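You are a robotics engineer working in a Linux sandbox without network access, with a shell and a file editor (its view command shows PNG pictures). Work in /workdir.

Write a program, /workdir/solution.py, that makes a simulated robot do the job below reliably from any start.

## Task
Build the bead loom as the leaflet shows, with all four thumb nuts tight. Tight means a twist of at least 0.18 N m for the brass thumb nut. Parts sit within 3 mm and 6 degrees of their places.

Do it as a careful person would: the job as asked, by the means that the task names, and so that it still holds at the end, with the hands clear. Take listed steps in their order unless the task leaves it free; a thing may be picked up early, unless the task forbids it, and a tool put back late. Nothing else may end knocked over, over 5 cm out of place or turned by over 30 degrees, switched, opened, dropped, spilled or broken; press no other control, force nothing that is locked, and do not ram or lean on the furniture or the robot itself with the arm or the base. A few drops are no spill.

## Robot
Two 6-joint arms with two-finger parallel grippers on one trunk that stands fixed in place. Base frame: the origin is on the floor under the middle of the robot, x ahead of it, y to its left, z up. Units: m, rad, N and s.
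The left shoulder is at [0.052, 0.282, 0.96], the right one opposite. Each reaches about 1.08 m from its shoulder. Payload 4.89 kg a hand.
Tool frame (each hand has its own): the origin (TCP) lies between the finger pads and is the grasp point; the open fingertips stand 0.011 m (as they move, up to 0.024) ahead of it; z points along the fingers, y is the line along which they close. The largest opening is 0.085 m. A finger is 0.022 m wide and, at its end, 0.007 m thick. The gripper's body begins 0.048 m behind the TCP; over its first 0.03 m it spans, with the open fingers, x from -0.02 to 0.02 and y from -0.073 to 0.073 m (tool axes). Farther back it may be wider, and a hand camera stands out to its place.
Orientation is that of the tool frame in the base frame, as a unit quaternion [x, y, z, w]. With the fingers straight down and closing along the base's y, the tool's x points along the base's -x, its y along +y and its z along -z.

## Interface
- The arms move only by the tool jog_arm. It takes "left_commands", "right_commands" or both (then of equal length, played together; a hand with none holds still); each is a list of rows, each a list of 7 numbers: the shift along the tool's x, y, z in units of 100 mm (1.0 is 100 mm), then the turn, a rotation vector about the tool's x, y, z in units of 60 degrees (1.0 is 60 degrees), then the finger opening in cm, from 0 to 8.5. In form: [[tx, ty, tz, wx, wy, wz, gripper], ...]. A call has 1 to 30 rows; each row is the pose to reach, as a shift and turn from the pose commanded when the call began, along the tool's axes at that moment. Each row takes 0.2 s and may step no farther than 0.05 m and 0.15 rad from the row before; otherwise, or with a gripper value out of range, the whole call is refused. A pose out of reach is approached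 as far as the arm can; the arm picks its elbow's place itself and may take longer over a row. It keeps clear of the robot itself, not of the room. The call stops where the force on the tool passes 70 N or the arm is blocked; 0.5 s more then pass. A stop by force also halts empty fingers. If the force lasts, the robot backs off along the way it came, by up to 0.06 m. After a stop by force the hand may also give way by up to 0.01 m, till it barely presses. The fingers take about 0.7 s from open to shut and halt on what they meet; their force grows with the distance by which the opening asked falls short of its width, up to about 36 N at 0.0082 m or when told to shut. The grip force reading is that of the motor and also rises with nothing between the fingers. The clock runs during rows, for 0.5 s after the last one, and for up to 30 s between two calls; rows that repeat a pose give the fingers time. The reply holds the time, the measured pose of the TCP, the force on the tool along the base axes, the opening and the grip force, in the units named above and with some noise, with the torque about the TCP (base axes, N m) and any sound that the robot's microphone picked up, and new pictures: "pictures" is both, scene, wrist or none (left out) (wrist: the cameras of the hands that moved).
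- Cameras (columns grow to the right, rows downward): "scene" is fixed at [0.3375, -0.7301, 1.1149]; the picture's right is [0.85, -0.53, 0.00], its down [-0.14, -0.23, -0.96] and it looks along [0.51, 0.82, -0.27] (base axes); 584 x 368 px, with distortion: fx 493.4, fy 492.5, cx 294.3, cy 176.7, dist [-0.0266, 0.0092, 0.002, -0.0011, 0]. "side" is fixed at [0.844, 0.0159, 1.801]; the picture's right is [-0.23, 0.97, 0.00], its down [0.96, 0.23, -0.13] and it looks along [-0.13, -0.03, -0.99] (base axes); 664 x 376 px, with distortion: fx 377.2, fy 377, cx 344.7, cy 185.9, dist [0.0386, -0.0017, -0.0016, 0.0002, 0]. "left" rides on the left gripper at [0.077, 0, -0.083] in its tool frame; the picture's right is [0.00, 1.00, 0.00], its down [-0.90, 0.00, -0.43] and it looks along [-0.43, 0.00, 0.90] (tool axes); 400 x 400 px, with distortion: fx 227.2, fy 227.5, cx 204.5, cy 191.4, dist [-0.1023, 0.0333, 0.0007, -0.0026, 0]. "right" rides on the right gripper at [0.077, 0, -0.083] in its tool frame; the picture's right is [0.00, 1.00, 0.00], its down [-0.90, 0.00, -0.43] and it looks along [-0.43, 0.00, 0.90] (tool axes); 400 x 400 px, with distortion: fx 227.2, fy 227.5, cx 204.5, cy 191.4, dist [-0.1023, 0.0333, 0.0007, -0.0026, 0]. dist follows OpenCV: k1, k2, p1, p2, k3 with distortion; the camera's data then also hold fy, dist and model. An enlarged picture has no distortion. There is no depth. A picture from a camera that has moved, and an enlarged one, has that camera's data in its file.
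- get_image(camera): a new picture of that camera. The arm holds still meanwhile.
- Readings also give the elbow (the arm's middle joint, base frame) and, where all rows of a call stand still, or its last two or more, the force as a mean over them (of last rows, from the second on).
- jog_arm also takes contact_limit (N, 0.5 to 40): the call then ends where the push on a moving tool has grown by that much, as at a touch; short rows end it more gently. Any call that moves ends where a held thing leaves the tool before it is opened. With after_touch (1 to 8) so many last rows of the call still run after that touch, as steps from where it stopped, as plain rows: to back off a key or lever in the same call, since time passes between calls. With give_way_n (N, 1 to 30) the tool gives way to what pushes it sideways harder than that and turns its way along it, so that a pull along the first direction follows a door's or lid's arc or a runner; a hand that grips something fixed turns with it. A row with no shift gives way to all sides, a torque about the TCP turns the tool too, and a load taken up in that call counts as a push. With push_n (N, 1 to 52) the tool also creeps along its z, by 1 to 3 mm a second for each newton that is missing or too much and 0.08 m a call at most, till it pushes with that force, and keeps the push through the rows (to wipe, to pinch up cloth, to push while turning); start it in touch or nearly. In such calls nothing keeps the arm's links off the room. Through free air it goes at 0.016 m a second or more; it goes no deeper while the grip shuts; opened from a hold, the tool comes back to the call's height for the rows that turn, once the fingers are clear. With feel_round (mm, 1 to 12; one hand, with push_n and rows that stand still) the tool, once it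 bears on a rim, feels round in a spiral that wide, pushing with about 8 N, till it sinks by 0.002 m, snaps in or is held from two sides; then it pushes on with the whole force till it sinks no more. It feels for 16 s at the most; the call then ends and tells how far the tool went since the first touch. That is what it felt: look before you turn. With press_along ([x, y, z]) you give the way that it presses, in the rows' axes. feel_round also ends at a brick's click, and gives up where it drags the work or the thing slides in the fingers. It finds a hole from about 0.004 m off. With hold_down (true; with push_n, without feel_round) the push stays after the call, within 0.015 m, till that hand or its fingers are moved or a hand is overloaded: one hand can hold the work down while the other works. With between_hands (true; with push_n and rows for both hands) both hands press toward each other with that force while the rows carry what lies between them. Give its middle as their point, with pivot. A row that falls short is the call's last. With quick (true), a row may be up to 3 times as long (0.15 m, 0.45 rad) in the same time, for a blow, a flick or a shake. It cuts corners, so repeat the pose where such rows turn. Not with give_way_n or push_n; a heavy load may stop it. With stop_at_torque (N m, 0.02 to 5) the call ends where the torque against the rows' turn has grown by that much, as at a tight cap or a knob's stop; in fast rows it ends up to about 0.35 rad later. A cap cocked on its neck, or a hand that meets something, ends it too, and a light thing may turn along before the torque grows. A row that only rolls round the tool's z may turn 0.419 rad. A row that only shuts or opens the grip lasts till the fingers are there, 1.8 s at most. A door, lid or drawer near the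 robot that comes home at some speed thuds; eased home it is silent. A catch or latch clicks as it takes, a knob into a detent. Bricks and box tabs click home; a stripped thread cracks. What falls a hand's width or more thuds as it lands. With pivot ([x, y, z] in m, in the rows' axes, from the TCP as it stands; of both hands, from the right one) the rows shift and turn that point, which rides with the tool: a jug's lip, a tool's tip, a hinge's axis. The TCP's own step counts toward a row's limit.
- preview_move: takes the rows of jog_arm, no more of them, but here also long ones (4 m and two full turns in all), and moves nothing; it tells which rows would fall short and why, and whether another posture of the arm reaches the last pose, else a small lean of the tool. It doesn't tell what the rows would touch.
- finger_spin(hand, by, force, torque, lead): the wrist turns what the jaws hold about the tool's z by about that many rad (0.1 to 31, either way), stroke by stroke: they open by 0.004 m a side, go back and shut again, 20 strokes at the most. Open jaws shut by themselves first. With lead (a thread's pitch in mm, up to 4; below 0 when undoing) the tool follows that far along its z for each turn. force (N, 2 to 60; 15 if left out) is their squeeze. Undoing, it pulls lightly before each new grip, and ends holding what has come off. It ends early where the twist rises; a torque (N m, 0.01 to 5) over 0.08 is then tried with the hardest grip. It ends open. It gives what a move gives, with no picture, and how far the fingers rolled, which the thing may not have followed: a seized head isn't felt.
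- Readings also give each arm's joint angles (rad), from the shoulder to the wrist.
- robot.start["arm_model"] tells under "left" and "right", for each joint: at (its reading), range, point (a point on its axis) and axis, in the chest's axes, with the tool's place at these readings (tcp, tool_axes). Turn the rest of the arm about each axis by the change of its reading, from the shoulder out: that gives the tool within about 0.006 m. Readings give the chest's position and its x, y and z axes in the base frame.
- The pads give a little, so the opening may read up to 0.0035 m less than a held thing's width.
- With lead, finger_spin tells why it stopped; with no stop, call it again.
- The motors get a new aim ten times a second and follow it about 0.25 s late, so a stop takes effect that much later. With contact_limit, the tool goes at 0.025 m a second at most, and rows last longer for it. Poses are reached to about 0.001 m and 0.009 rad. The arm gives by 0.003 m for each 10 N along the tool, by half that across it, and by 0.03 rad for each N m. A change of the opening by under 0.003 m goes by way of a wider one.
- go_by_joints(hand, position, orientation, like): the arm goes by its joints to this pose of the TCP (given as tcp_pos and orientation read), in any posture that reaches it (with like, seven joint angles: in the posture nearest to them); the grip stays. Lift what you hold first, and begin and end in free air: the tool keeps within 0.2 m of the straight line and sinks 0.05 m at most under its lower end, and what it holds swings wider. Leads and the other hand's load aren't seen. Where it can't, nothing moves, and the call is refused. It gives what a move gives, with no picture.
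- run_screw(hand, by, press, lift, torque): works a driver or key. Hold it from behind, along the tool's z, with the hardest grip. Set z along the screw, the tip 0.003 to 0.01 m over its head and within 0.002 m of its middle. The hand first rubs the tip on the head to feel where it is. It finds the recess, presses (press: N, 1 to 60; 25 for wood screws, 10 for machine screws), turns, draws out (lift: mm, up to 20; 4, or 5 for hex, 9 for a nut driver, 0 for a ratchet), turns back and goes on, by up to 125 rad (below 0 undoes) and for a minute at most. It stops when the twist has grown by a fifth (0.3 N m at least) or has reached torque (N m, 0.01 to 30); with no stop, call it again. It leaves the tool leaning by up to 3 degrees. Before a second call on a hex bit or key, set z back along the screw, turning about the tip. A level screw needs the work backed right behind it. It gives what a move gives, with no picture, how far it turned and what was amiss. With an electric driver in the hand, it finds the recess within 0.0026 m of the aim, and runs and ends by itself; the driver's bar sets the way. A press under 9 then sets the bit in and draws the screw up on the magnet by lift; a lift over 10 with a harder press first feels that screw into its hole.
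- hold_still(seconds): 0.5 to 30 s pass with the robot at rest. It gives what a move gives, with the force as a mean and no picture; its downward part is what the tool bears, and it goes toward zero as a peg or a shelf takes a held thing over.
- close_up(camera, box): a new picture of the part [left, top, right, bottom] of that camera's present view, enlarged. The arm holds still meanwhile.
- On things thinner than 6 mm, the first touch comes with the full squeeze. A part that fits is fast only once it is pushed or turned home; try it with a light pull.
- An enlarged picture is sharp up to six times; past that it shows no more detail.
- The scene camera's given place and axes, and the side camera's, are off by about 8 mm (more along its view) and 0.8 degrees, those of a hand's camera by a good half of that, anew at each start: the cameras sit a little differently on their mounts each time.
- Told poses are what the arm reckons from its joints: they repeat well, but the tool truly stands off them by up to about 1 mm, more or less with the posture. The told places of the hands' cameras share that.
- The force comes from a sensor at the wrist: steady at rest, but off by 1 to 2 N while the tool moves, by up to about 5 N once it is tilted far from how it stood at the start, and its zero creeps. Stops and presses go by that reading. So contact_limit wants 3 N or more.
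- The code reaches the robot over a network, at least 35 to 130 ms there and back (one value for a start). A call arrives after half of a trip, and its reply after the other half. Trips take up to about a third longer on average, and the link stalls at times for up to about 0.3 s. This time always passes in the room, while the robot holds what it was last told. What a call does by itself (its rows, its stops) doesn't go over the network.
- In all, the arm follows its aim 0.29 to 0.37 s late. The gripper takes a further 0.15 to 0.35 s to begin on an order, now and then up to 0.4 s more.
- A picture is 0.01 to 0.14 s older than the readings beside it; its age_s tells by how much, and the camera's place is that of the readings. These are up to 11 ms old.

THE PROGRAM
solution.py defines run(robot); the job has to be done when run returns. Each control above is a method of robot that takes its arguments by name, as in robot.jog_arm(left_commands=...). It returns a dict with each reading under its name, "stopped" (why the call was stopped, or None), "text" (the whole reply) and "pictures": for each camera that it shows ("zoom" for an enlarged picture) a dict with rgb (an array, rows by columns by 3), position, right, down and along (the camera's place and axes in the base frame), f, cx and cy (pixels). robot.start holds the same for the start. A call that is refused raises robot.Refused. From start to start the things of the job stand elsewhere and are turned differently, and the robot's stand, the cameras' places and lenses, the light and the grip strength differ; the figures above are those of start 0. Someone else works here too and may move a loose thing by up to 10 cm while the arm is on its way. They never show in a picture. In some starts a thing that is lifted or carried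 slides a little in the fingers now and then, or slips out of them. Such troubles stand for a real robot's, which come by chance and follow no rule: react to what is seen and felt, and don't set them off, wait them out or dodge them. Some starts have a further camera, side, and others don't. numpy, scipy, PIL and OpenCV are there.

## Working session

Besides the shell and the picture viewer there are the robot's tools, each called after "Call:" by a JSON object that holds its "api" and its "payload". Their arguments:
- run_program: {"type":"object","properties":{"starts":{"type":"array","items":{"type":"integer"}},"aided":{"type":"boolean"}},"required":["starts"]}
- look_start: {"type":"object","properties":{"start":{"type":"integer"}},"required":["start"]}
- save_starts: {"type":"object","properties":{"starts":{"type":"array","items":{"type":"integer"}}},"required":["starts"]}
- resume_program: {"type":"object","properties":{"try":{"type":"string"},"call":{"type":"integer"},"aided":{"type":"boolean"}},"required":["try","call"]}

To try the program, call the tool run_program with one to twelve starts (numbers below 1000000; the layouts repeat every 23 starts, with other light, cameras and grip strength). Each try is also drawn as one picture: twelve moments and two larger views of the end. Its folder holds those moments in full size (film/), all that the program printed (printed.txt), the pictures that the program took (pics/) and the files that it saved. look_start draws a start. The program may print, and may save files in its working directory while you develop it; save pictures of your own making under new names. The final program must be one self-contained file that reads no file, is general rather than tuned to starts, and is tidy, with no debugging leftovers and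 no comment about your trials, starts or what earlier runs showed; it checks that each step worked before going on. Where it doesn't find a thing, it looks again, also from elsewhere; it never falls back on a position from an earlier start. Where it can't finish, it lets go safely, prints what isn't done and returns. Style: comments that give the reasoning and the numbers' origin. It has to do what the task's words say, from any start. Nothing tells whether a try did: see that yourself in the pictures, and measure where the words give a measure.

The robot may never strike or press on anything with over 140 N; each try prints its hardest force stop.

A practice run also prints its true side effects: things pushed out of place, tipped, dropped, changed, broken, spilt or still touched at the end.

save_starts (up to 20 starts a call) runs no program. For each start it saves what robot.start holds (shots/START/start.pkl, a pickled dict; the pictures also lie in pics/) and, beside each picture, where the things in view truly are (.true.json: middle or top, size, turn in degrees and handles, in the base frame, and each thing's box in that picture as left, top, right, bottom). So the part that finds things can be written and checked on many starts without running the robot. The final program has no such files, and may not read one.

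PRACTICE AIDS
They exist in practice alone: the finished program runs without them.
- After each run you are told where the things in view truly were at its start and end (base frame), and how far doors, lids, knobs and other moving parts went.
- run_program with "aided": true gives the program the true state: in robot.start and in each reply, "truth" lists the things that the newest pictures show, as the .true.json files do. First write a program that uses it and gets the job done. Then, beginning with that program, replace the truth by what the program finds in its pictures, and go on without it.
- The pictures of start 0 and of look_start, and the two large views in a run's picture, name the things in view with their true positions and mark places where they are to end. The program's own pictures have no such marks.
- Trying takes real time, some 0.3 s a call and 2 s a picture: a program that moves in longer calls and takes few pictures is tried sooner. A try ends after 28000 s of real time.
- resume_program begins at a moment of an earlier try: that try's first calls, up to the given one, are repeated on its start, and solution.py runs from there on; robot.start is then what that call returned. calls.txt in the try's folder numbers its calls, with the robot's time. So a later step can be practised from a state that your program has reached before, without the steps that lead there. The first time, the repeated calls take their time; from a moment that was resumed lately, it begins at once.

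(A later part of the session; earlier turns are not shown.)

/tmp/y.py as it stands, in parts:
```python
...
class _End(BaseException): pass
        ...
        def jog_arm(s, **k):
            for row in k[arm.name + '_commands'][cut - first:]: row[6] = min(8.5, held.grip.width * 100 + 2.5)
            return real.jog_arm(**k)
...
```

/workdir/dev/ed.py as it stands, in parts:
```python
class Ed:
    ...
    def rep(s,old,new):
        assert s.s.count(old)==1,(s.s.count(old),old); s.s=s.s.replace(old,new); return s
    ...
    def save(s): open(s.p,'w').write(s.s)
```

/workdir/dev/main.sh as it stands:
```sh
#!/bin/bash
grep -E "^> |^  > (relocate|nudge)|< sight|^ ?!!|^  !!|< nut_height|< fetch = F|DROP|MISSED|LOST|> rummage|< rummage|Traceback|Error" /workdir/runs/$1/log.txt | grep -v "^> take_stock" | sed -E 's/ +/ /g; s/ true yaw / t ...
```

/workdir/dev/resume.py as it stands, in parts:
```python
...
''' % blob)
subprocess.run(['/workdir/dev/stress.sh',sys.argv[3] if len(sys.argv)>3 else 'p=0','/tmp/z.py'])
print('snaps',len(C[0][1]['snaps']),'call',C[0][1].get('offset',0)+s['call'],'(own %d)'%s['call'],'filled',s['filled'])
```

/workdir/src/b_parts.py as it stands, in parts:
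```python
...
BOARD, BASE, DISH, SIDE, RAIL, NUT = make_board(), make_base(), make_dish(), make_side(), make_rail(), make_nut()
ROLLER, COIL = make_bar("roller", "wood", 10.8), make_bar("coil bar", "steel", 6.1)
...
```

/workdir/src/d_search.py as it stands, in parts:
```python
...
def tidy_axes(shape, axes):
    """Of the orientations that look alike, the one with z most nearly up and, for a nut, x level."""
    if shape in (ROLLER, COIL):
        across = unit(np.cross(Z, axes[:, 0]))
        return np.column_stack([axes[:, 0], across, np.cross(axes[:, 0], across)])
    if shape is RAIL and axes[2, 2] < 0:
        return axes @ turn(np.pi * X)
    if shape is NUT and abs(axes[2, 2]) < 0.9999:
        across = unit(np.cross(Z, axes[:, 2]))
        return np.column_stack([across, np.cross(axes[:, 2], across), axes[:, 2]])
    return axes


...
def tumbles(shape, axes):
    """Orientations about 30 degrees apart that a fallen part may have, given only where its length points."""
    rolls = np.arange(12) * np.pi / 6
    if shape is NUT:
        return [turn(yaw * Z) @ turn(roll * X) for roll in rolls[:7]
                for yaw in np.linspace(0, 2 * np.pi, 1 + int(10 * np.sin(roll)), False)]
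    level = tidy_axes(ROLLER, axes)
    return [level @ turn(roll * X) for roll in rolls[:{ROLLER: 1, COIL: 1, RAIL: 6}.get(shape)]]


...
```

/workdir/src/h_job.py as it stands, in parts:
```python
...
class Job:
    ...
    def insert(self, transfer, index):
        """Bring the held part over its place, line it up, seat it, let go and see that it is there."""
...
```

```bash
cd /workdir; dev/main.sh 029_start65 170 | head -24; echo; dev/main.sh 029_start61 170 | sed -n 4,22p
```

```text
> free_hands
> move_base T[804.9 -19.3 750.1]/90.0/0.0
 < sight = T[725.6 -3.4 759.1]/1.7/0.0 err [ 0.6 -0.4 0.1] ty -178.0 tilt 0
 < fetch = False 
> move_base T[804.9 -19.3 750.1]/90.0/0.0
 < sight = T[725.7 -3.3 759.1]/1.8/0.0 err [ 0.7 -0.3 0.1] ty -178.0 tilt 0
 < sight = T[689.3 -25.5 759.1]/90.0/0.0 err [0.3 0.5 0.1] ty -90.0 tilt 0
> move_base T[804.9 -19.3 750.1]/90.0/0.0
 < sight = T[789.4 91.9 757.1]/-6.2/0.0 err [ 0.4 -0.1 0.1] ty -73.0 tilt 0
 < sight = T[709.8 94.9 757.1]/-3.2/0.0 err [-0.2 -0.1 0.1] ty -68.0 tilt 0
> move_base T[804.9 -19.3 750.1]/90.0/0.0
 > relocate [right base@[875. -25.6 750.1] yaw 90.0 tilt 0.0 s=0.81 err [-0. -0.6 0.1] ty -90.0 tilt 0 cost 0.00 lean 0.00]
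 < sight = T[875.1 -25.3 750.1]/90.0/0.0 err [ 0.1 -0.3 0.1] ty -90.0 tilt 0
 < sight = T[804.9 -19. 750.1]/89.5/0.0 err [-0.1 0. 0.1] ty -90.0 tilt 0
> relocate [left dish@[689.3 -25.5 759.1] yaw 90.0 tilt 180.0 s=0.95 err [0.3 0.5 0.1] ty -90.0 tilt 0 cost 0.00 lean 0.00]
 < sight = T[690. -26.6 759.1]/90.0/0.0 err [ 1. -0.6 0.1] ty -90.0 tilt 0
 !! the dish is not where it was expected
> free_hands
> relocate [left dish@[702.5 -24.6 759.1] yaw 90.7 tilt 0.0 s=0.89 err [-0.5 -0.6 0.1] ty -89.0 tilt 0 cost 1.38 lean 0.00]
 < sight = T[702.3 -24.7 759.1]/90.7/0.0 err [-0.7 -0.7 0.1] ty -89.0 tilt 0
 < sight = T[690. -25.3 759.1]/-90.3/0.0 err [-0. -0.3 0.1] ty -90.0 tilt 0
> fetch [left dish@[690. -25.3 759.1] yaw -90.3 tilt 0.0 s=0.89 err [-0. -0.3 0.1] ty -90.0 tilt 0 cost 0.00 lean 0.00]
 < sight = T[689.8 -25.8 759.1]/-90.3/0.0 err [-0.2 -0.8 0.1] ty -90.0 tilt 0
> insert [left dish@[689.8 -25.8 759.1] yaw -90.3 tilt 0.0 s=0.89 err [ -0.2 -0.8 -11.9] ty -90.0 tilt 0 cost 0.00 lean 0.00] 0

 < sight = T[739.4 394. 749.8]/0.3/0.0 err [1.4 0. 0.8] ty 0.0 tilt 0
> move_base T[804.9 -19.9 750.8]/90.0/0.0
 > relocate [right base@[875. -25.9 750.8] yaw 89.9 tilt 0.0 s=0.78 err [-0. -0.9 0.8] ty -90.0 tilt 0 cost 0.00 lean 0.00]
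 < sight = T[874.8 -25.1 750.8]/90.0/0.0 err [-0.2 -0.1 0.8] ty -90.0 tilt 0
 < sight = T[804.4 -19.9 750.8]/89.6/0.0 err [0.4 0.1 0.8] ty -90.0 tilt 0
> fetch [left dish@[739.4 394. 749.8] yaw 0.3 tilt 0.0 s=0.86 err [1.4 0. 0.8] ty 0.0 tilt 0 cost 0.00 lean 0.00]
 < sight = T[739.4 394.4 749.8]/0.2/0.0 err [1.4 0.4 0.8] ty 0.0 tilt 0
> insert [left dish@[739.4 394.4 749.8] yaw 0.2 tilt 0.0 s=0.86 err [ 1.4 -0.6 -11.2] ty 0.0 tilt 0 cost 0.00 lean 0.00] 0
> fetch [left side@[810.3 163.8 775.8] yaw -0.1 tilt 0.0 s=0.89 err [ 0.3 -1.2 0.8] ty 0.0 tilt 0 cost 0.12 lean 0.00]
 < sight = T[810.7 163.7 775.8]/-0.2/0.0 err [ 0.7 -1.3 0.8] ty 0.0 tilt 0
> insert [left side@[810.7 163.7 775.8] yaw -0.2 tilt 0.0 s=0.89 err [ 0.7 -1.3 -11.2] ty 0.0 tilt 0 cost 0.12 lean 0.00] 1
> fetch [left side@[931.7 366.3 765.8] yaw 162.6 tilt 0.0 s=0.89 err [ 0.7 -1.7 0.8] ty -17.0 tilt 0 cost 0.00 lean 0.00]
 < sight = T[931.6 366.9 765.8]/162.5/0.0 err [ 0.6 -1.1 0.8] ty -17.0 tilt 0
> insert [left side@[931.6 366.9 765.8] yaw 162.5 tilt 0.0 s=0.89 err [ 0.6 -1.1 -11.2] ty -17.0 tilt 0 cost 0.00 lean 0.00] 2
 !! the left arm was stopped (stopped in row 7 (left hand): the held thing left the tool; the commanded pose is now the measured one)
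> free_hands
 > rummage side . . = side@[930.4 354.7 777.9] yaw -24.6 tilt 147.9 s=0.43 err [-10.6 -44.3 29.9] ty -18.0 tilt 90 
> relocate [left side@[930.4 354.7 777.9] yaw -24.6 tilt 147.9 s=0.43 err [-10.6 -44.3 29.9] ty -18.0 tilt 90 cost 0.00 lean 0.56]
 !! the side is not where it was expected
```

```bash
cd /workdir; cat > /tmp/e.py <<'E'
import sys; sys.path.insert(0,'/workdir/dev')
from ed import Ed
Ed('d_search.py').rep('''    if shape is RAIL and axes[2, 2] < 0:
''','''    if shape in (RAIL, DISH) and axes[2, 2] < 0:  # the dish is too flat to turn over in a short fall
''').rep("{ROLLER: 1, COIL: 1, RAIL: 6}","{ROLLER: 1, COIL: 1, RAIL: 6, DISH: 6}").save()
E
python3 /tmp/e.py; cat > solution.py <<'E'
import numpy as np
def run(robot):
    def yaws():
        T=robot.get_image(camera='right')['truth']
        return [(t['name'][-4:],t['yaw']) for t in T if 'base' in t['name'] or ('nut' in t['name'] and np.hypot(t['centre'][0]-0.761,t['centre'][1]+0.066)<0.01)]
    r=robot.jog_arm(right_commands=[[0,0,0,0,0,0,0]]*8); print('grip',r['right_grip_force'],r['right_torque'],yaws())
    for k in range(14):
        r=robot.jog_arm(right_commands=[[0,0,0,0,0,0.025/(np.pi/3),0]]*3)
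        print(k,'j %.3f'%r['right_joint angles'][-1],'Tz %.2f'%r['right_torque'][2],yaws())
E
```

```text
(no output)
```

Call:
{"api": "resume_program", "payload": {"try": "029_start62", "call": 373, "aided": true}}

```text
start 62: the program ran to its end; ended at 886 s after 30 calls; force stops 0; side effects: loom nut is still touched; picture: runs/030_start62/film.png
truly, at the start (base frame, m): bead loom base middle [0.875, -0.025, 0.792], turned -90.0 degrees; teal bead dish middle [0.656, -0.131, 0.759], turned 69.0 degrees; notched loom side middle [0.81, 0.165, 0.775], turned 0.0 degrees; loom cap rail middle [0.81, -0.215, 0.762], turned 0.0 degrees; warp roller middle [0.885, 0.284, 0.766], turned -90.0 degrees; coil bar middle [0.885, -0.331, 0.766], turned -90.0 degrees; notched loom side middle [0.757, 0.355, 0.765], turned 179.0 degrees; loom cap rail middle [0.81, -0.265, 0.762], turned 0.0 degrees; warp roller middle [0.75, 0.284, 0.766], turned -90.0 degrees; coil bar middle [0.75, -0.331, 0.766], turned -90.0 degrees; brass thumb nut middle [0.756, -0.107, 0.757], turned -3.0 degrees; brass thumb nut middle [0.625, -0.029, 0.747], turned 21.0 degrees; brass thumb nut middle [0.653, -0.32, 0.757], turned 53.0 degrees; brass thumb nut middle [0.632, 0.02, 0.749], turned 67.0 degrees; blue bead board middle [0.81, -0.025, 0.753], turned -90.0 degrees
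truly, at the end (base frame, m): bead loom base middle [0.803, -0.018, 0.792], turned -93.0 degrees; teal bead dish middle [0.803, -0.019, 0.776], turned 88.0 degrees; notched loom side middle [0.763, -0.017, 0.792], turned -92.0 degrees; loom cap rail middle [0.763, -0.017, 0.821], turned 88.0 degrees; warp roller middle [0.799, -0.131, 0.791], turned -92.0 degrees; coil bar middle [0.806, 0.061, 0.811], turned -92.0 degrees; notched loom side middle [0.843, -0.02, 0.792], turned 88.0 degrees; loom cap rail middle [0.843, -0.02, 0.821], turned 88.0 degrees; warp roller middle [0.808, 0.093, 0.791], turned -92.0 degrees; coil bar middle [0.801, -0.099, 0.811], turned -93.0 degrees; brass thumb nut middle [0.846, 0.03, 0.833], turned 113.0 degrees; brass thumb nut middle [0.766, 0.034, 0.833], turned 150.0 degrees; brass thumb nut middle [0.841, -0.07, 0.833], turned -141.0 degrees; brass thumb nut middle [0.761, -0.066, 0.833], turned -135.0 degrees; blue bead board middle [0.81, -0.025, 0.753], turned -90.0 degrees; bead loom leaflet middle [1.078, -0.033, 0.873], turned -91.0 degrees
grip 21.6 [-0.05, 0.09, 0.04] [('base', -93.0), (' nut', -131.0)]
0 j -2.339 Tz 0.19 [('base', -93.0), (' nut', -131.0)]
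1 j -2.311 Tz 0.21 [('base', -93.0), (' nut', -132.0)]
2 j -2.288 Tz 0.18 [('base', -93.0), (' nut', -132.0)]
3 j -2.265 Tz 0.21 [('base', -93.0), (' nut', -133.0)]
4 j -2.239 Tz 0.14 [('base', -93.0), (' nut', -133.0)]
5 j -2.215 Tz 0.16 [('base', -93.0), (' nut', -133.0)]
6 j -2.189 Tz 0.13 [('base', -93.0), (' nut', -134.0)]
7 j -2.162 Tz 0.15 [('base', -93.0), (' nut', -134.0)]
8 j -2.138 Tz 0.16 [('base', -93.0), (' nut', -134.0)]
9 j -2.114 Tz 0.14 [('base', -93.0), (' nut', -134.0)]
10 j -2.086 Tz 0.13 [('base', -93.0), (' nut', -135.0)]
11 j -2.061 Tz 0.13 [('base', -93.0), (' nut', -135.0)]
12 j -2.037 Tz 0.09 [('base', -93.0), (' nut', -135.0)]
13 j -2.012 Tz 0.12 [('base', -93.0), (' nut', -135.0)]
```

```bash
cd /workdir && wc -l src/*.py && cat dev/build.sh && grep -n "def \|^class " src/h_job.py && cat solution.py | tail -60
```

```text
   198 src/a_geometry.py
   209 src/b_parts.py
   286 src/c_vision.py
   318 src/d_search.py
   185 src/f_arm.py
   357 src/g_plan.py
   543 src/h_job.py
  2096 total
#!/bin/bash
# build.sh [extra files]: concatenates the sources (and development extras) into solution.py
cd /workdir; cat src/*.py "$@" > solution.py; python3 -m py_compile solution.py
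16:class Job:
17:    def __init__(self, robot):
24:    def find_bench(self):
52:    def survey(self, board):
68:    def take_stock(self):
80:    def find_parts(self, views):
100:    def find_base(self, views):
116:    def refit_loom(self, views, others=()):
125:    def next_shape(self):
128:    def open_places(self, shape):
131:    def sits_in(self, index, views):
140:    def raised(self, arm, tool=None):
147:    def travel(self, arm, goal, opening=None):
151:    def send_home(self, arm):
155:    def make_way(self, arm):
158:    def check_hold(self, arm):
163:    def take(self, transfer, pick):
175:    def sight(self, arm, part):
190:    def approach(self, transfer):
210:    def fetch(self, transfer):
219:    def nudge(self, transfer):
230:    def see_held(self, arm, view, others=()):
244:    def let_go(self, arm):
252:    def set_down(self, arm, drop):
266:    def relocate(self, transfer):
271:    def stand_up(self, giving, taking, index):
293:    def put_aside(self, arm):
301:    def align(self, arm, on_base):
316:    def wiggle(self, arm, radius):
323:    def seat(self, arm, drop, entry):
325:        def height():
343:    def insert(self, transfer, index):
365:    def start_nut(self, transfer, index):
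385:    def resume_nut(self, index):
395:    def nut_tool(self, arm, index, height):
399:    def nut_height(self, arm, index):
414:    def stroke(self, arm, index, angle, step, sink, opening, twist):
427:    def screw(self, arm, index, height):
453:    def step(self):
463:    def fit_part(self, shape):
486:    def clear_away(self, parts, complaint, reserved=()):
501:    def move_base(self, stand):
509:    def free_hands(self):
519:    def attempt(self, *actions):
529:    def left_to_do(self):
535:def run(robot):
import numpy as np
def run(robot):
    def yaws():
        T=robot.get_image(camera='right')['truth']
        return [(t['name'][-4:],t['yaw']) for t in T if 'base' in t['name'] or ('nut' in t['name'] and np.hypot(t['centre'][0]-0.761,t['centre'][1]+0.066)<0.01)]
    r=robot.jog_arm(right_commands=[[0,0,0,0,0,0,0]]*8); print('grip',r['right_grip_force'],r['right_torque'],yaws())
    for k in range(14):
        r=robot.jog_arm(right_commands=[[0,0,0,0,0,0.025/(np.pi/3),0]]*3)
        print(k,'j %.3f'%r['right_joint angles'][-1],'Tz %.2f'%r['right_torque'][2],yaws())
```

```bash
cd /workdir && cat src/h_job.py
```

```text
# ---------------------------------------------------------------- the job
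# For each half of the board: the point looked at, the camera's distance, its yaw and its slant.
VIEWPOINTS = [((-0.02, 0.36), 0.33, 0.0, 0.35), ((0.0, 0.24), 0.3, 0.8, 0.25), ((-0.02, 0.19), 0.33, 0.0, 0.35),
              ((-0.02, 0.02), 0.33, 0.0, 0.35), ((0.0, 0.1), 0.3, -1.0, 0.3)]
TABLE_HEIGHTS = np.arange(0.69, 0.82, 0.015)
ZOOM = {NUT: 0.04, ROLLER: 0.07, COIL: 0.07, DISH: 0.085}  # radius of the enlarged picture of a part
SEATED = 2.3 * MM  # half of the 5 mm by which a rail stands high when it hangs on the studs' shoulders
PITCH, NUT_WIDTH = 1 * MM, GRASPS[NUT][0] * MM
STROKE = 5.7  # rad: the last joint's travel from +2.85 to -2.85
TIGHT = 0.27  # N m: half as much again as is asked for
PATIENCE = 24  # steps without a further part fitted, before the job is given up; turning a nut over takes 6


class Job:
    def __init__(self, robot):
        readings = dict(robot.start)
        self.robot, self.arms = robot, [Arm(robot, readings, name) for name in ("left", "right")]
        self.site, self.surveys, self.tight = None, 0, set()
        self.held = {}  # for each arm that holds a part, its transfer

    # ------------------------------------------------------------ looking
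    def find_bench(self):
        """Find the board roughly in the first pictures, then survey it and fit it with the cameras' mounts."""
        hands = [arm.hand for arm in self.arms]
        views = [View(picture, None, hands) for picture in self.robot.start["pictures"].values()]
        board = find_board(views, TABLE_HEIGHTS)
        for bearing, arm in itertools.product((0.0, 0.6, 1.2), self.arms):
            yaw = bearing * np.sign(arm.shoulder[1])
            tool = arm.viewpoint(at_height(spin(Z, yaw) @ shift(0.75), 0.75)[:3, 3], 0.55, yaw, 0.5)
            if board is None and tool is not None:
                self.make_way(arm)
                arm.move(tool)
                views.append(arm.look())
                board = find_board(views, TABLE_HEIGHTS)
        if board is None:
            raise Trouble("the board was not found")
        views = self.survey(board.frame)
        board = find_board(views, TABLE_HEIGHTS) or board
        frames = []
        for arm in self.arms:
            if own := [view for view in views if view.camera is arm.camera]:
                fit(board, own, FREE * [3, 3, 3, 0, 0, 0.5], (20, 16, 10, 5, 3), pads=arm.pads)
                arm.camera.learn_felt(own)
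                frames.append(board.frame)
        if board.support < 0.4:
            raise Trouble("the board's edges were not found")
        self.site = Site(Bench(pose(np.mean(frames, axis=0)[:3, 3], board.frame[:3, :3])), self.arms)
        return views

    def survey(self, board):
        """Pictures of the whole board. Each survey looks from other angles, in case of glare or a hidden part."""
        twist = (0, 0.35, -0.35)[self.surveys % 3]
        self.surveys += 1
        views = []
        for side in (1, -1):
            arm = max(self.arms, key=lambda arm: arm.posture(board @ shift(0, 0.3 * side, 0.15) @ DOWN)[0])
            self.make_way(arm)
            for (x, y), distance, yaw, slant in VIEWPOINTS:
                tool = arm.viewpoint(apply(board, (x, y * side, 0)), distance,
                                     heading(board[:, 0]) + side * (yaw + twist), slant + abs(twist) / 3)
                if tool is not None:
                    arm.move(self.raised(arm), tool)
                    views.append(arm.look())
        return views

    def take_stock(self):
        """Find the base and every part that is not yet in the loom, looking again while some are missing."""
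        views = self.survey(self.site.bench.frame) if self.site else self.find_bench()
        site = self.site
        for attempt in range(3):
            if attempt:
                views += self.survey(site.bench.frame)
            if self.find_base(views) and self.find_parts(views):
                return
        if site.base is None:
            raise Trouble("the base was not found")

    def find_parts(self, views):
        """Find the loose parts, first as they usually lie and then in any pose. True if none is missing."""
        site = self.site
        for index in self.open_places(self.next_shape):  # a part that slips out over its place can drop into it
            if self.sits_in(index, views) > 0.45:
                site.fill(index)
        counts = {shape: len(self.open_places(shape)) for shape in (SIDE, DISH, RAIL, ROLLER, COIL, NUT)}
        counts, site.loose = {shape: count for shape, count in counts.items() if count}, []
        for shape, count in counts.items():
            site.loose += site.bench.search(shape, count, views, [site.loom, *site.loose])
        for shape, count in counts.items():
            found = [part for part in site.loose if part.shape is shape]
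            weakest = min(found + [Thing(shape, None)] * (count - len(found)), key=lambda part: part.support)
            if weakest.support < (0.6 if shape is self.next_shape else 0.35):  # the one in hand is the one that falls
                others = [part for part in site.loose if part is not weakest]
                part = site.bench.rummage(shape, views, [*site.pieces, *others])
                if part and part.support > weakest.support + 0.1:
                    site.loose = [*others, part]
        return len(site.loose) == sum(counts.values())

    def find_base(self, views):
        """Try the loom, as far as it is built, where it last stood and wherever the pictures suggest."""
        site, trials = self.site, []
        starts = [guess.frame for _, guess in site.bench.guesses(BASE, 3, views, [])]
        if site.base is not None:  # it looks the same when turned half round, but its places are numbered
            last = site.base.frame
            starts = [last, *(frame @ spin(Z, np.pi * (frame[:3, 0] @ last[:3, 0] < 0)) for frame in starts)]
        for frame, reach in itertools.product(starts, (6, 18)):
            trials.append(Thing(make_loom(site.filled), frame))
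            fit(trials[-1], views, 2 * LEVEL, (reach, 4))
            fit(trials[-1], views, LEVEL / 2, (5, 1.5, 1, 0.6))
        best = max(trials, key=lambda trial: trial.support)
        if best.support > 0.45:
            site.base = Thing(BASE, best.frame, best.support)
        return best.support > 0.45

    def refit_loom(self, views, others=()):
        """Follow the loom, which is light and shifts by a mm or two as it is worked on. Returns the support."""
        loom = self.site.loom
        fit(loom, views, LEVEL / 2, (5, 1.5, 1, 0.6), [*others, *self.site.loose])
        if loom.support > 0.4:
            self.site.base.frame = loom.frame
        return loom.support

    @property
    def next_shape(self):
        return next((place.shape for index, place in enumerate(PLACES) if index not in self.site.filled), NUT)

    def open_places(self, shape):
        return [index for index, place in enumerate(PLACES) if place.shape is shape and index not in self.site.filled]

    def sits_in(self, index, views):
        """How well, from 0 to 1, the pictures show a part in this place; a nut may stand anywhere on its stud."""
        site, shape = self.site, PLACES[index].shape
        part, others = Thing(shape, site.slot(index)), [site.loom]
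        freedom = np.array([2, 2, 4 if shape is NUT else 1.5, 0, 0, 20]) * MM
        fit(part, views, freedom, (3, 1.5, 1, 0.6), others)
        return part.support * np.sqrt(stands_out(part, views, others))

    # ------------------------------------------------------------ moving
    def raised(self, arm, tool=None):
        """A tool pose, or the present one, raised to travel height with whatever the arm holds."""
        tool, held = arm.aim if tool is None else tool, self.held.get(arm)
        if self.site is None:
            return tool
        return self.site.raised(tool, *((held.part.shape, held.grip) if held else ()))

    def travel(self, arm, goal, opening=None):
        self.make_way(arm)
        arm.move(self.raised(arm), self.raised(arm, goal), goal, opening=opening)

    def send_home(self, arm):
        if gap(arm.aim, arm.home)[0] > 0.01:
            arm.move(self.raised(arm), arm.home)

    def make_way(self, arm):
        self.send_home(self.arms[arm is self.arms[0]])

    def check_hold(self, arm):
        held = self.held[arm]
        if abs(arm.width - held.grip.width) > 2.5 * MM:
            raise Trouble(f"the {held.part.shape.name} is not between the fingers")

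    def take(self, transfer, pick):
        """Feel the last way to a part and grip it."""
        arm, part, grip = transfer[:3]
        self.site.tried.append(grip)
        if arm.feel(pick, 4 * MM) > 2.5 * MM:
            raise Trouble(f"the fingers touched something on their way to the {part.shape.name}")
        if abs(arm.grip(0) - grip.width) > 2.5 * MM:
            arm.grip(grip.opening)
            raise Trouble(f"the fingers did not close squarely on the {part.shape.name}")
        x, _, z = (inverse(pick) @ arm.tool)[:3, 3]  # the pads centre the part only along the closing axis
        self.held[arm] = transfer._replace(grip=grip._replace(frame=grip.frame @ shift(x, 0, z)))

    def sight(self, arm, part):
        """Look at a part from where the hand stands above it. Returns the pose that it is seen at."""
        site, shape = self.site, part.shape
        view = arm.look(part.position, ZOOM[shape]) if shape in ZOOM else arm.look()
        others = [thing for thing in site.things(part) if thing not in site.bench.fixed]
        seen = site.bench.refine(part, [view], others)
        if seen.support < 0.55 and shape is not BASE:
            fallen = site.bench.refine(part, [view], others, fallen=True)
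            seen = fallen if fallen.support > seen.support + 0.2 else seen
        if shape is NUT and seen.support > 0.35 and wrong_way_round(seen, view):
            seen = site.bench.refine(Thing(NUT, seen.frame @ shift(z=4 * MM) @ spin(X, np.pi)), [view], others)
        if seen.support < 0.35:
            raise Trouble(f"the {shape.name} is not where it was expected")
        return seen.frame

    def approach(self, transfer):
        """Look at a part from just above and come as near as is safe at speed.

        Returns the motion that corrects the plan, or None if the part lies too differently for that.
        """
        arm, part, grip, pick, _ = transfer
        depth = (part.summit - apply(pick, fingertip(grip.opening) * Z)[2]) / -pick[2, 2]
        near = max(depth + 5 * MM, self.site.standoff(pick, grip.opening))
        self.travel(arm, pick @ shift(z=-max(depth + 20 * MM, near)), grip.opening)
        expected, part.frame = part.frame, self.sight(arm, part)
        change = motion(part.shape, expected, part.frame)
        distance, angle = gap(expected, change @ expected)
        leaning = all(abs(np.sin(tilt(frame))) > 0.1 for frame in (expected, part.frame))
        if part.shape is NUT and leaning and angle < 0.4:
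            change, angle = pose(part.position - expected[:3, 3]), 0  # its lean is hard to see, and matters little
        if distance > 6 * MM or angle > 0.1 or abs(tilt(expected) - tilt(part.frame)) > 0.4:
            return None
        arm.move(change @ pick @ shift(z=-near))
        return change

    def fetch(self, transfer):
        """Take a part and lift it clear. False if it lies otherwise than planned for."""
        if (change := self.approach(transfer)) is None:
            return False
        self.take(transfer, change @ transfer.pick)
        transfer.arm.move(shift(z=12 * MM) @ transfer.arm.aim, step=0.008)  # slowly, off its pegs or out of its cradle
        self.check_hold(transfer.arm)
        return True

    def nudge(self, transfer):
        """Slide a part out of a tight corner under the shut fingertips, which press on it with about 7 N."""
        arm, _, grip, pick, drop = transfer
        if (change := self.approach(transfer)) is not None:
            self.site.tried.append(grip)
            arm.feel(shift(z=-8 * MM) @ change @ pick, 1.5 * MM)
            pressed = shift(z=-2 * MM) @ arm.aim
            arm.move(pressed, drop @ inverse(pick) @ pressed, step=0.004)
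            self.let_go(arm)
            self.take_stock()

    def see_held(self, arm, view, others=()):
        """Where a held part is: as it was gripped, unless the picture shows that it slid or swung between the pads."""
        held, trials = self.held[arm], []
        firm = (2, 0.7, 0.3, 0, 2, 8), (3, 1.5, 1, 0.6)  # freedom in mm and mrad along the tool's axes, and reaches
        loose = (8, 0.7, 8, 0, 150, 8), (10, 4, 2, 1, 0.6)
        for freedom, reaches in (firm, loose):
            part = Thing(held.part.shape, arm.tool @ inverse(held.grip.frame))
            fit(part, [view], np.kron(np.eye(2), arm.tool[:3, :3]) * freedom * MM, reaches, others)
            trials.append(part)
        part = trials[bool(trials[1].support > trials[0].support + 0.12)]
        if part.support < 0.4:
            raise Trouble(f"the {part.shape.name} has shifted in the fingers")
        return part

    def let_go(self, arm):
        """Open a little, draw the fingers back along themselves and rise to travel height."""
        self.held.pop(arm, None)
        if arm.opening < arm.width - 2 * MM:
            arm.grip(min(arm.width + RELEASE, OPEN))
        clear = arm.aim @ shift(z=-0.025)
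        arm.move(clear, self.raised(arm, clear))

    def set_down(self, arm, drop):
        """Put what an arm holds on a level spot."""
        _, part, grip, _, _ = self.held[arm]
        if part.shape is BASE:  # it hangs by one stud, so it is kept low all the way
            arm.move(at_height(drop, arm.aim[2, 3]), step=0.02)
        else:
            self.travel(arm, self.raised(arm, drop))
        if arm.feel(shift(z=6 * MM) @ drop, 5 * MM) < MM:
            arm.feel(shift(z=-4 * MM) @ drop, 2 * MM)
        self.let_go(arm)
        frame = drop @ inverse(grip.frame)
        part.frame = pose(frame[:3, 3], tidy_axes(part.shape, frame[:3, :3]))
        part.frame = self.sight(arm, part)

    def relocate(self, transfer):
        if self.fetch(transfer):
            self.set_down(transfer.arm, transfer.drop)
            self.site.tried.clear()

    def stand_up(self, giving, taking, index):
        """Pass a side that lies flat from one hand to the other, then fit it or set it down upright."""
        if not self.fetch(giving):
            return
        giver, taker, site = giving.arm, taking.arm, self.site
        self.travel(giver, giving.drop)
        taker.move(taking.pick @ shift(z=-0.12), taking.pick @ shift(z=-0.045), opening=taking.grip.opening)
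        side = self.see_held(giver, taker.look(others=[giver.hand]))
        pick = side.frame @ taking.grip.frame
        taker.move(pick @ shift(z=-0.03))
        self.take(taking, pick)
        del self.held[giver]
        giver.grip(giving.grip.opening)
        giver.move(giver.aim @ shift(z=-0.06))
        self.send_home(giver)
        self.check_hold(taker)
        drop = site.plan_drop(taking, [site.slot(index)])
        if drop is None:
            self.put_aside(taker)
        else:
            self.insert(taking._replace(drop=drop), index)

    def put_aside(self, arm):
        """Set down a held part on a free spot nearby, or else where it was taken from."""
        held = self.held[arm]
        arm.move(*([] if held.part.shape is BASE else [self.raised(arm)]), step=0.015)
        drop = self.site.plan_drop(held, self.site.free_spots(held.part, arm.aim[:3, 3], roll=roll_of(held.grip)))
        self.set_down(arm, held.pick if drop is None else drop)

    # ------------------------------------------------------------ fitting
    def align(self, arm, on_base):
        """The tool pose that brings the held part to this pose on the base.

        The part and the loom are measured in one picture, so that the camera's and the arm's errors cancel.
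        """
        site = self.site
        self.check_hold(arm)
        view = close = arm.look()
        if self.held[arm].part.shape is NUT:
            close = arm.look(apply(arm.tool, 0.02 * Z), ZOOM[NUT])
        part = self.see_held(arm, close)
        if self.refit_loom([view], [part]) < 0.4:
            raise Trouble("the loom is not where it was expected")
        return motion(part.shape, part.frame, site.base.frame @ on_base) @ arm.tool

    def wiggle(self, arm, radius):
        """Circle with a light push, rocking a little, so that holes find their studs and pins their notches."""
        swings = [(min(1, k / 6, (18 - k) / 2), 0.9 * k) for k in range(1, 19)]
        poses = [shift(size * radius * np.cos(phase), size * radius * np.sin(phase)) @ arm.aim
                 @ spin(arm.aim[2, :3], 8 * size * radius * np.sin(phase / 2.5)) for size, phase in swings]
        arm.play(poses, push_n=4, press_along=[float(-value) for value in arm.aim[2, :3]])

    def seat(self, arm, drop, entry):
        """Lower the held part into its place, slowly wherever it may meet something. True once it is seated."""
        def height():
            return arm.tool[2, 3] - drop[2, 3]

        stages = [(-4 * MM, 1.5 * MM)]
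        if entry > 25 * MM:  # the studs' tips and their shoulders 11 mm below come first, then a free stretch
            stages = [(entry - 19 * MM, 2 * MM), (5 * MM, 5 * MM), *stages]
        arm.move(shift(z=entry + 4 * MM) @ drop)
        for radius in (0, 1.5 * MM, 2.8 * MM):
            if radius:
                self.wiggle(arm, radius)
            for level, step in stages:
                if height() > max(level + MM, SEATED) and arm.feel(shift(z=level) @ drop, step) > 0.8 * MM:
                    break
            self.check_hold(arm)
            if height() < SEATED:
                return True
        return False

    def insert(self, transfer, index):
        """Bring the held part over its place, line it up, seat it, let go and see that it is there."""
        arm, part, grip, _, drop = transfer
        site, place = self.site, PLACES[index]
        on_base = inverse(site.base.frame) @ drop @ inverse(grip.frame)
        for _ in range(3):
            self.travel(arm, self.raised(arm, drop))
            drop = self.align(arm, on_base)
            if self.seat(arm, drop, place.entry):
                break
            arm.move(self.raised(arm), step=0.015)
        else:
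            raise Trouble(f"the {part.shape.name} does not go into its place")
        self.let_go(arm)
        site.loose.remove(part)
        views = [arm.look()]
        self.refit_loom(views, [Thing(part.shape, site.slot(index))])
        if self.sits_in(index, views) < 0.25:
            raise Trouble(f"the {part.shape.name} is not seen in its place")
        site.fill(index)

    # ------------------------------------------------------------ nuts
    def start_nut(self, transfer, index):
        """Set the held nut on its stud's tip and screw it on."""
        arm, part, _, _, drop = transfer
        site, entry = self.site, PLACES[index].entry
        # Seen from 28 mm over the stud, the nut does not hide the stud's tip from the camera.
        self.travel(arm, shift(z=entry + 28 * MM) @ arm.rolled(drop, STROKE / 2))
        drop = self.align(arm, PLACES[index].frame)
        if angle_between(drop[:3, 2], -Z) > 0.06:
            raise Trouble("the nut has tilted in the fingers")
        arm.move(shift(z=entry + 4 * MM) @ drop)
        arm.feel(shift(z=entry - 5 * MM) @ drop, 1 * MM)
        self.check_hold(arm)
        height = arm.tool[2, 3] - drop[2, 3]
        if not entry - 3.5 * MM < height < entry + 2.5 * MM:  # upside down, it slides on without catching the thread
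            raise Trouble("the nut does not sit on its stud's tip")
        del self.held[arm]
        site.loose.remove(part)
        site.fill(index)
        self.screw(arm, index, height)

    def resume_nut(self, index):
        """Take hold of a nut that is on its stud but not yet tight, and screw it on."""
        arm = max(self.arms, key=lambda arm: arm.posture(self.nut_tool(arm, index, 0))[0])
        self.travel(arm, self.nut_tool(arm, index, 0.035))
        height = self.nut_height(arm, index)
        arm.grip(grips(NUT)[0].opening)
        if arm.feel(self.nut_tool(arm, index, height), 3 * MM) > 2.5 * MM:
            raise Trouble("the fingers touched something on their way to the nut")
        self.screw(arm, index, height)

    def nut_tool(self, arm, index, height):
        """The tool pose on a nut this high above its seat, with the whole stroke of the last joint before it."""
        return arm.rolled(pose(self.site.slot(index)[:3, 3] + height * Z) @ grips(NUT)[0].frame, STROKE / 2)

    def nut_height(self, arm, index):
        """How high above its seat a nut stands, as the shut fingertips feel it. The bare stud is 7 mm lower."""
        site = self.site
        self.refit_loom([arm.look()])
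        touch = at_height(self.nut_tool(arm, index, 0), site.slot(index)[2, 3] + NUT.high[2] + fingertip(0))
        arm.grip(0)
        arm.move(shift(z=11 * MM) @ touch)
        arm.feel(shift(z=-5 * MM) @ touch, 1.5 * MM)
        height = arm.tool[2, 3] - touch[2, 3]
        arm.move(shift(z=8 * MM) @ arm.aim)
        if height < -3.5 * MM:
            site.unfill(index)
            raise Trouble("there is no nut on the stud")
        return height

    def stroke(self, arm, index, angle, step, sink, opening, twist):
        """Grip the nut and turn it clockwise about its stud, sinking with it. True if the twist was reached."""
        axis = pose(self.site.slot(index)[:3, 3])
        poses = [shift(z=-sink * t) @ axis @ spin(Z, -angle * t) @ inverse(axis) @ arm.aim
                 for t in np.linspace(0, 1, int(angle / step) + 2)]
        stopped = arm.play(poses, opening, stop_at_torque=twist)
        if abs(arm.width - NUT_WIDTH) > 2.5 * MM:
            self.site.unfill(index)
            raise Trouble("the nut came off its stud")
        if stopped and "torque" not in stopped:
            raise Trouble(f"the {arm.name} arm was stopped ({stopped})")
        return bool(stopped)

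    def screw(self, arm, index, height):
        """Run a nut down stroke by stroke, from this height above its seat, and tighten it."""
        lead, down = PITCH * STROKE / (2 * np.pi), height < 1.5 * MM
        for count in range(15):  # 7 mm of thread take 8 strokes
            if down:  # slowly and with the full grip, as the twist now grows by 0.5 N m a radian
                if self.stroke(arm, index, 1.1, 0.039, 0, 0, TIGHT):
                    break
                down = False
            else:
                # The first stroke also presses the nut onto the thread, and is no pure roll, so its rows are short.
                # With half the full grip, the pads slip before the delay of the stop can overtighten the nut.
                step, sink = (ROLL_STEP, lead) if count else (TURN_STEP, lead + MM)
                sink = np.clip(height, 0, sink)
                down = self.stroke(arm, index, STROKE, step, sink, NUT_WIDTH - 4.5 * MM, 0.12)
                height -= sink
            start, back = self.nut_tool(arm, index, height), STROKE / 2 - arm.posture(arm.aim)[1]
            rolls = [start @ spin(Z, angle) for angle in np.linspace(back, 0, int(abs(back) / ROLL_STEP) + 2)]
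            arm.play([arm.aim, *rolls], NUT_WIDTH + 9 * MM)
        else:
            raise Trouble("the nut does not get tight")
        self.let_go(arm)
        if self.nut_height(arm, index) > 3 * MM:
            raise Trouble("the nut is not down on the rail")
        self.tight.add(index)

    # ------------------------------------------------------------ the steps
    def step(self):
        """Do the next thing that the leaflet calls for, or what has to be done to make it possible."""
        site = self.site
        for index in site.filled:
            if PLACES[index].shape is NUT and index not in self.tight:
                return self.resume_nut(index)
        if not site.filled and site.loose and (stand := site.best_stand()) is not None:
            return self.move_base(stand)
        return self.fit_part(self.next_shape)

    def fit_part(self, shape):
        """Fit a part of this shape, or else bring one, or what crowds it, into a better position."""
        site = self.site
        # The place that is hardest to reach goes first, while there is a choice of parts.
        index = min(self.open_places(shape),
                    key=lambda index: max(arm.posture(pose(site.slot(index)[:3, 3]) @ DOWN)[0] for arm in self.arms))
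        strays = [part for part in site.loose if part.room([Thing(LOOM_ROOM, site.base.frame)]) < 0]
        parts = [part for part in strays or site.loose if part.shape is shape]  # what lies on the loom goes first
        best = NO_PLAN
        for part in parts:
            best = min(best, site.plan_fitting(part, index, best[0]), key=lambda plan: plan[0])
        if transfer := best[1]:
            if self.fetch(transfer):
                (self.start_nut if shape is NUT else self.insert)(transfer, index)
            return None
        for part in parts:
            overturned = tilt(part.frame) > {SIDE: 2.4, NUT: 2}.get(shape, 1)
            if shape is SIDE and tilt(part.frame) > 1 and (transfers := site.plan_hand_over(part)):
                return self.stand_up(*transfers, index)
            if transfer := site.plan_turning(part) if overturned else site.plan_parking(part, index):
                return self.relocate(transfer)
        return self.clear_away(strays or parts, f"no {shape.name} was found that can be taken")

    def clear_away(self, parts, complaint, reserved=()):
        """Move one of these parts to a free spot by whatever grip there is room for, or else its neighbour,
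        or else slide one of them."""
        site = self.site
        margins = [Thing(make_margin(part.shape), part.frame) for part in parts]
        neighbours = [part for part in site.loose if part not in parts and part.room(margins) < 5 * MM]
        for part in parts + neighbours:
            transfer = site.plan_parking(part, reserved=reserved) if part in neighbours or reserved else None
            if transfer := transfer or site.plan_rescue(part, reserved):
                return self.relocate(transfer)
        for part in parts + neighbours:
            if transfer := site.plan_nudge(part):
                return self.nudge(transfer)
        raise Trouble(complaint)

    def move_base(self, stand):
        """Clear the way for the base, one part at a time, then bring it within reach."""
        site = self.site
        blockers = site.blockers(stand)
        if not blockers and (transfer := site.plan(site.base, stand)[1]):
            return self.relocate(transfer)
        return self.clear_away(blockers, "the base cannot be brought within reach", site.sweep(stand))

    def free_hands(self):
        """Get both hands clear of the work, the empty one first, setting down safely what they hold."""
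        self.held = {arm: held for arm, held in self.held.items() if arm.grip(0) > 3 * MM}
        for arm in sorted(self.arms, key=lambda arm: arm in self.held):
            if arm in self.held:
                self.put_aside(arm)
            elif gap(arm.aim, arm.home)[0] > 0.01:
                self.let_go(arm)
            self.send_home(arm)

    def attempt(self, *actions):
        """Run some actions in turn. False if one of them ran into trouble."""
        try:
            for action in actions:
                action()
        except Trouble as trouble:
            print(f"Trouble: {trouble}.")
            return False
        return True

    def left_to_do(self):
        filled = self.site.filled if self.site else ()
        return [f"{place.shape.name} not {'tight' if index in filled else 'fitted'}"
                for index, place in enumerate(PLACES) if index not in (self.tight if place.shape is NUT else filled)]


def run(robot):
    job, steps, in_order = Job(robot), Counter(), False
    while (undone := job.left_to_do()) and steps[len(undone)] < PATIENCE:
        steps[len(undone)] += 1
        in_order = job.attempt(job.step) if in_order else job.attempt(job.free_hands, job.take_stock, job.step)
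    for _ in range(3):
        if job.attempt(job.free_hands):
            break
    print("Not done: " + ", ".join(undone) + "." if undone else "The loom is built and all four nuts are tight.")
```

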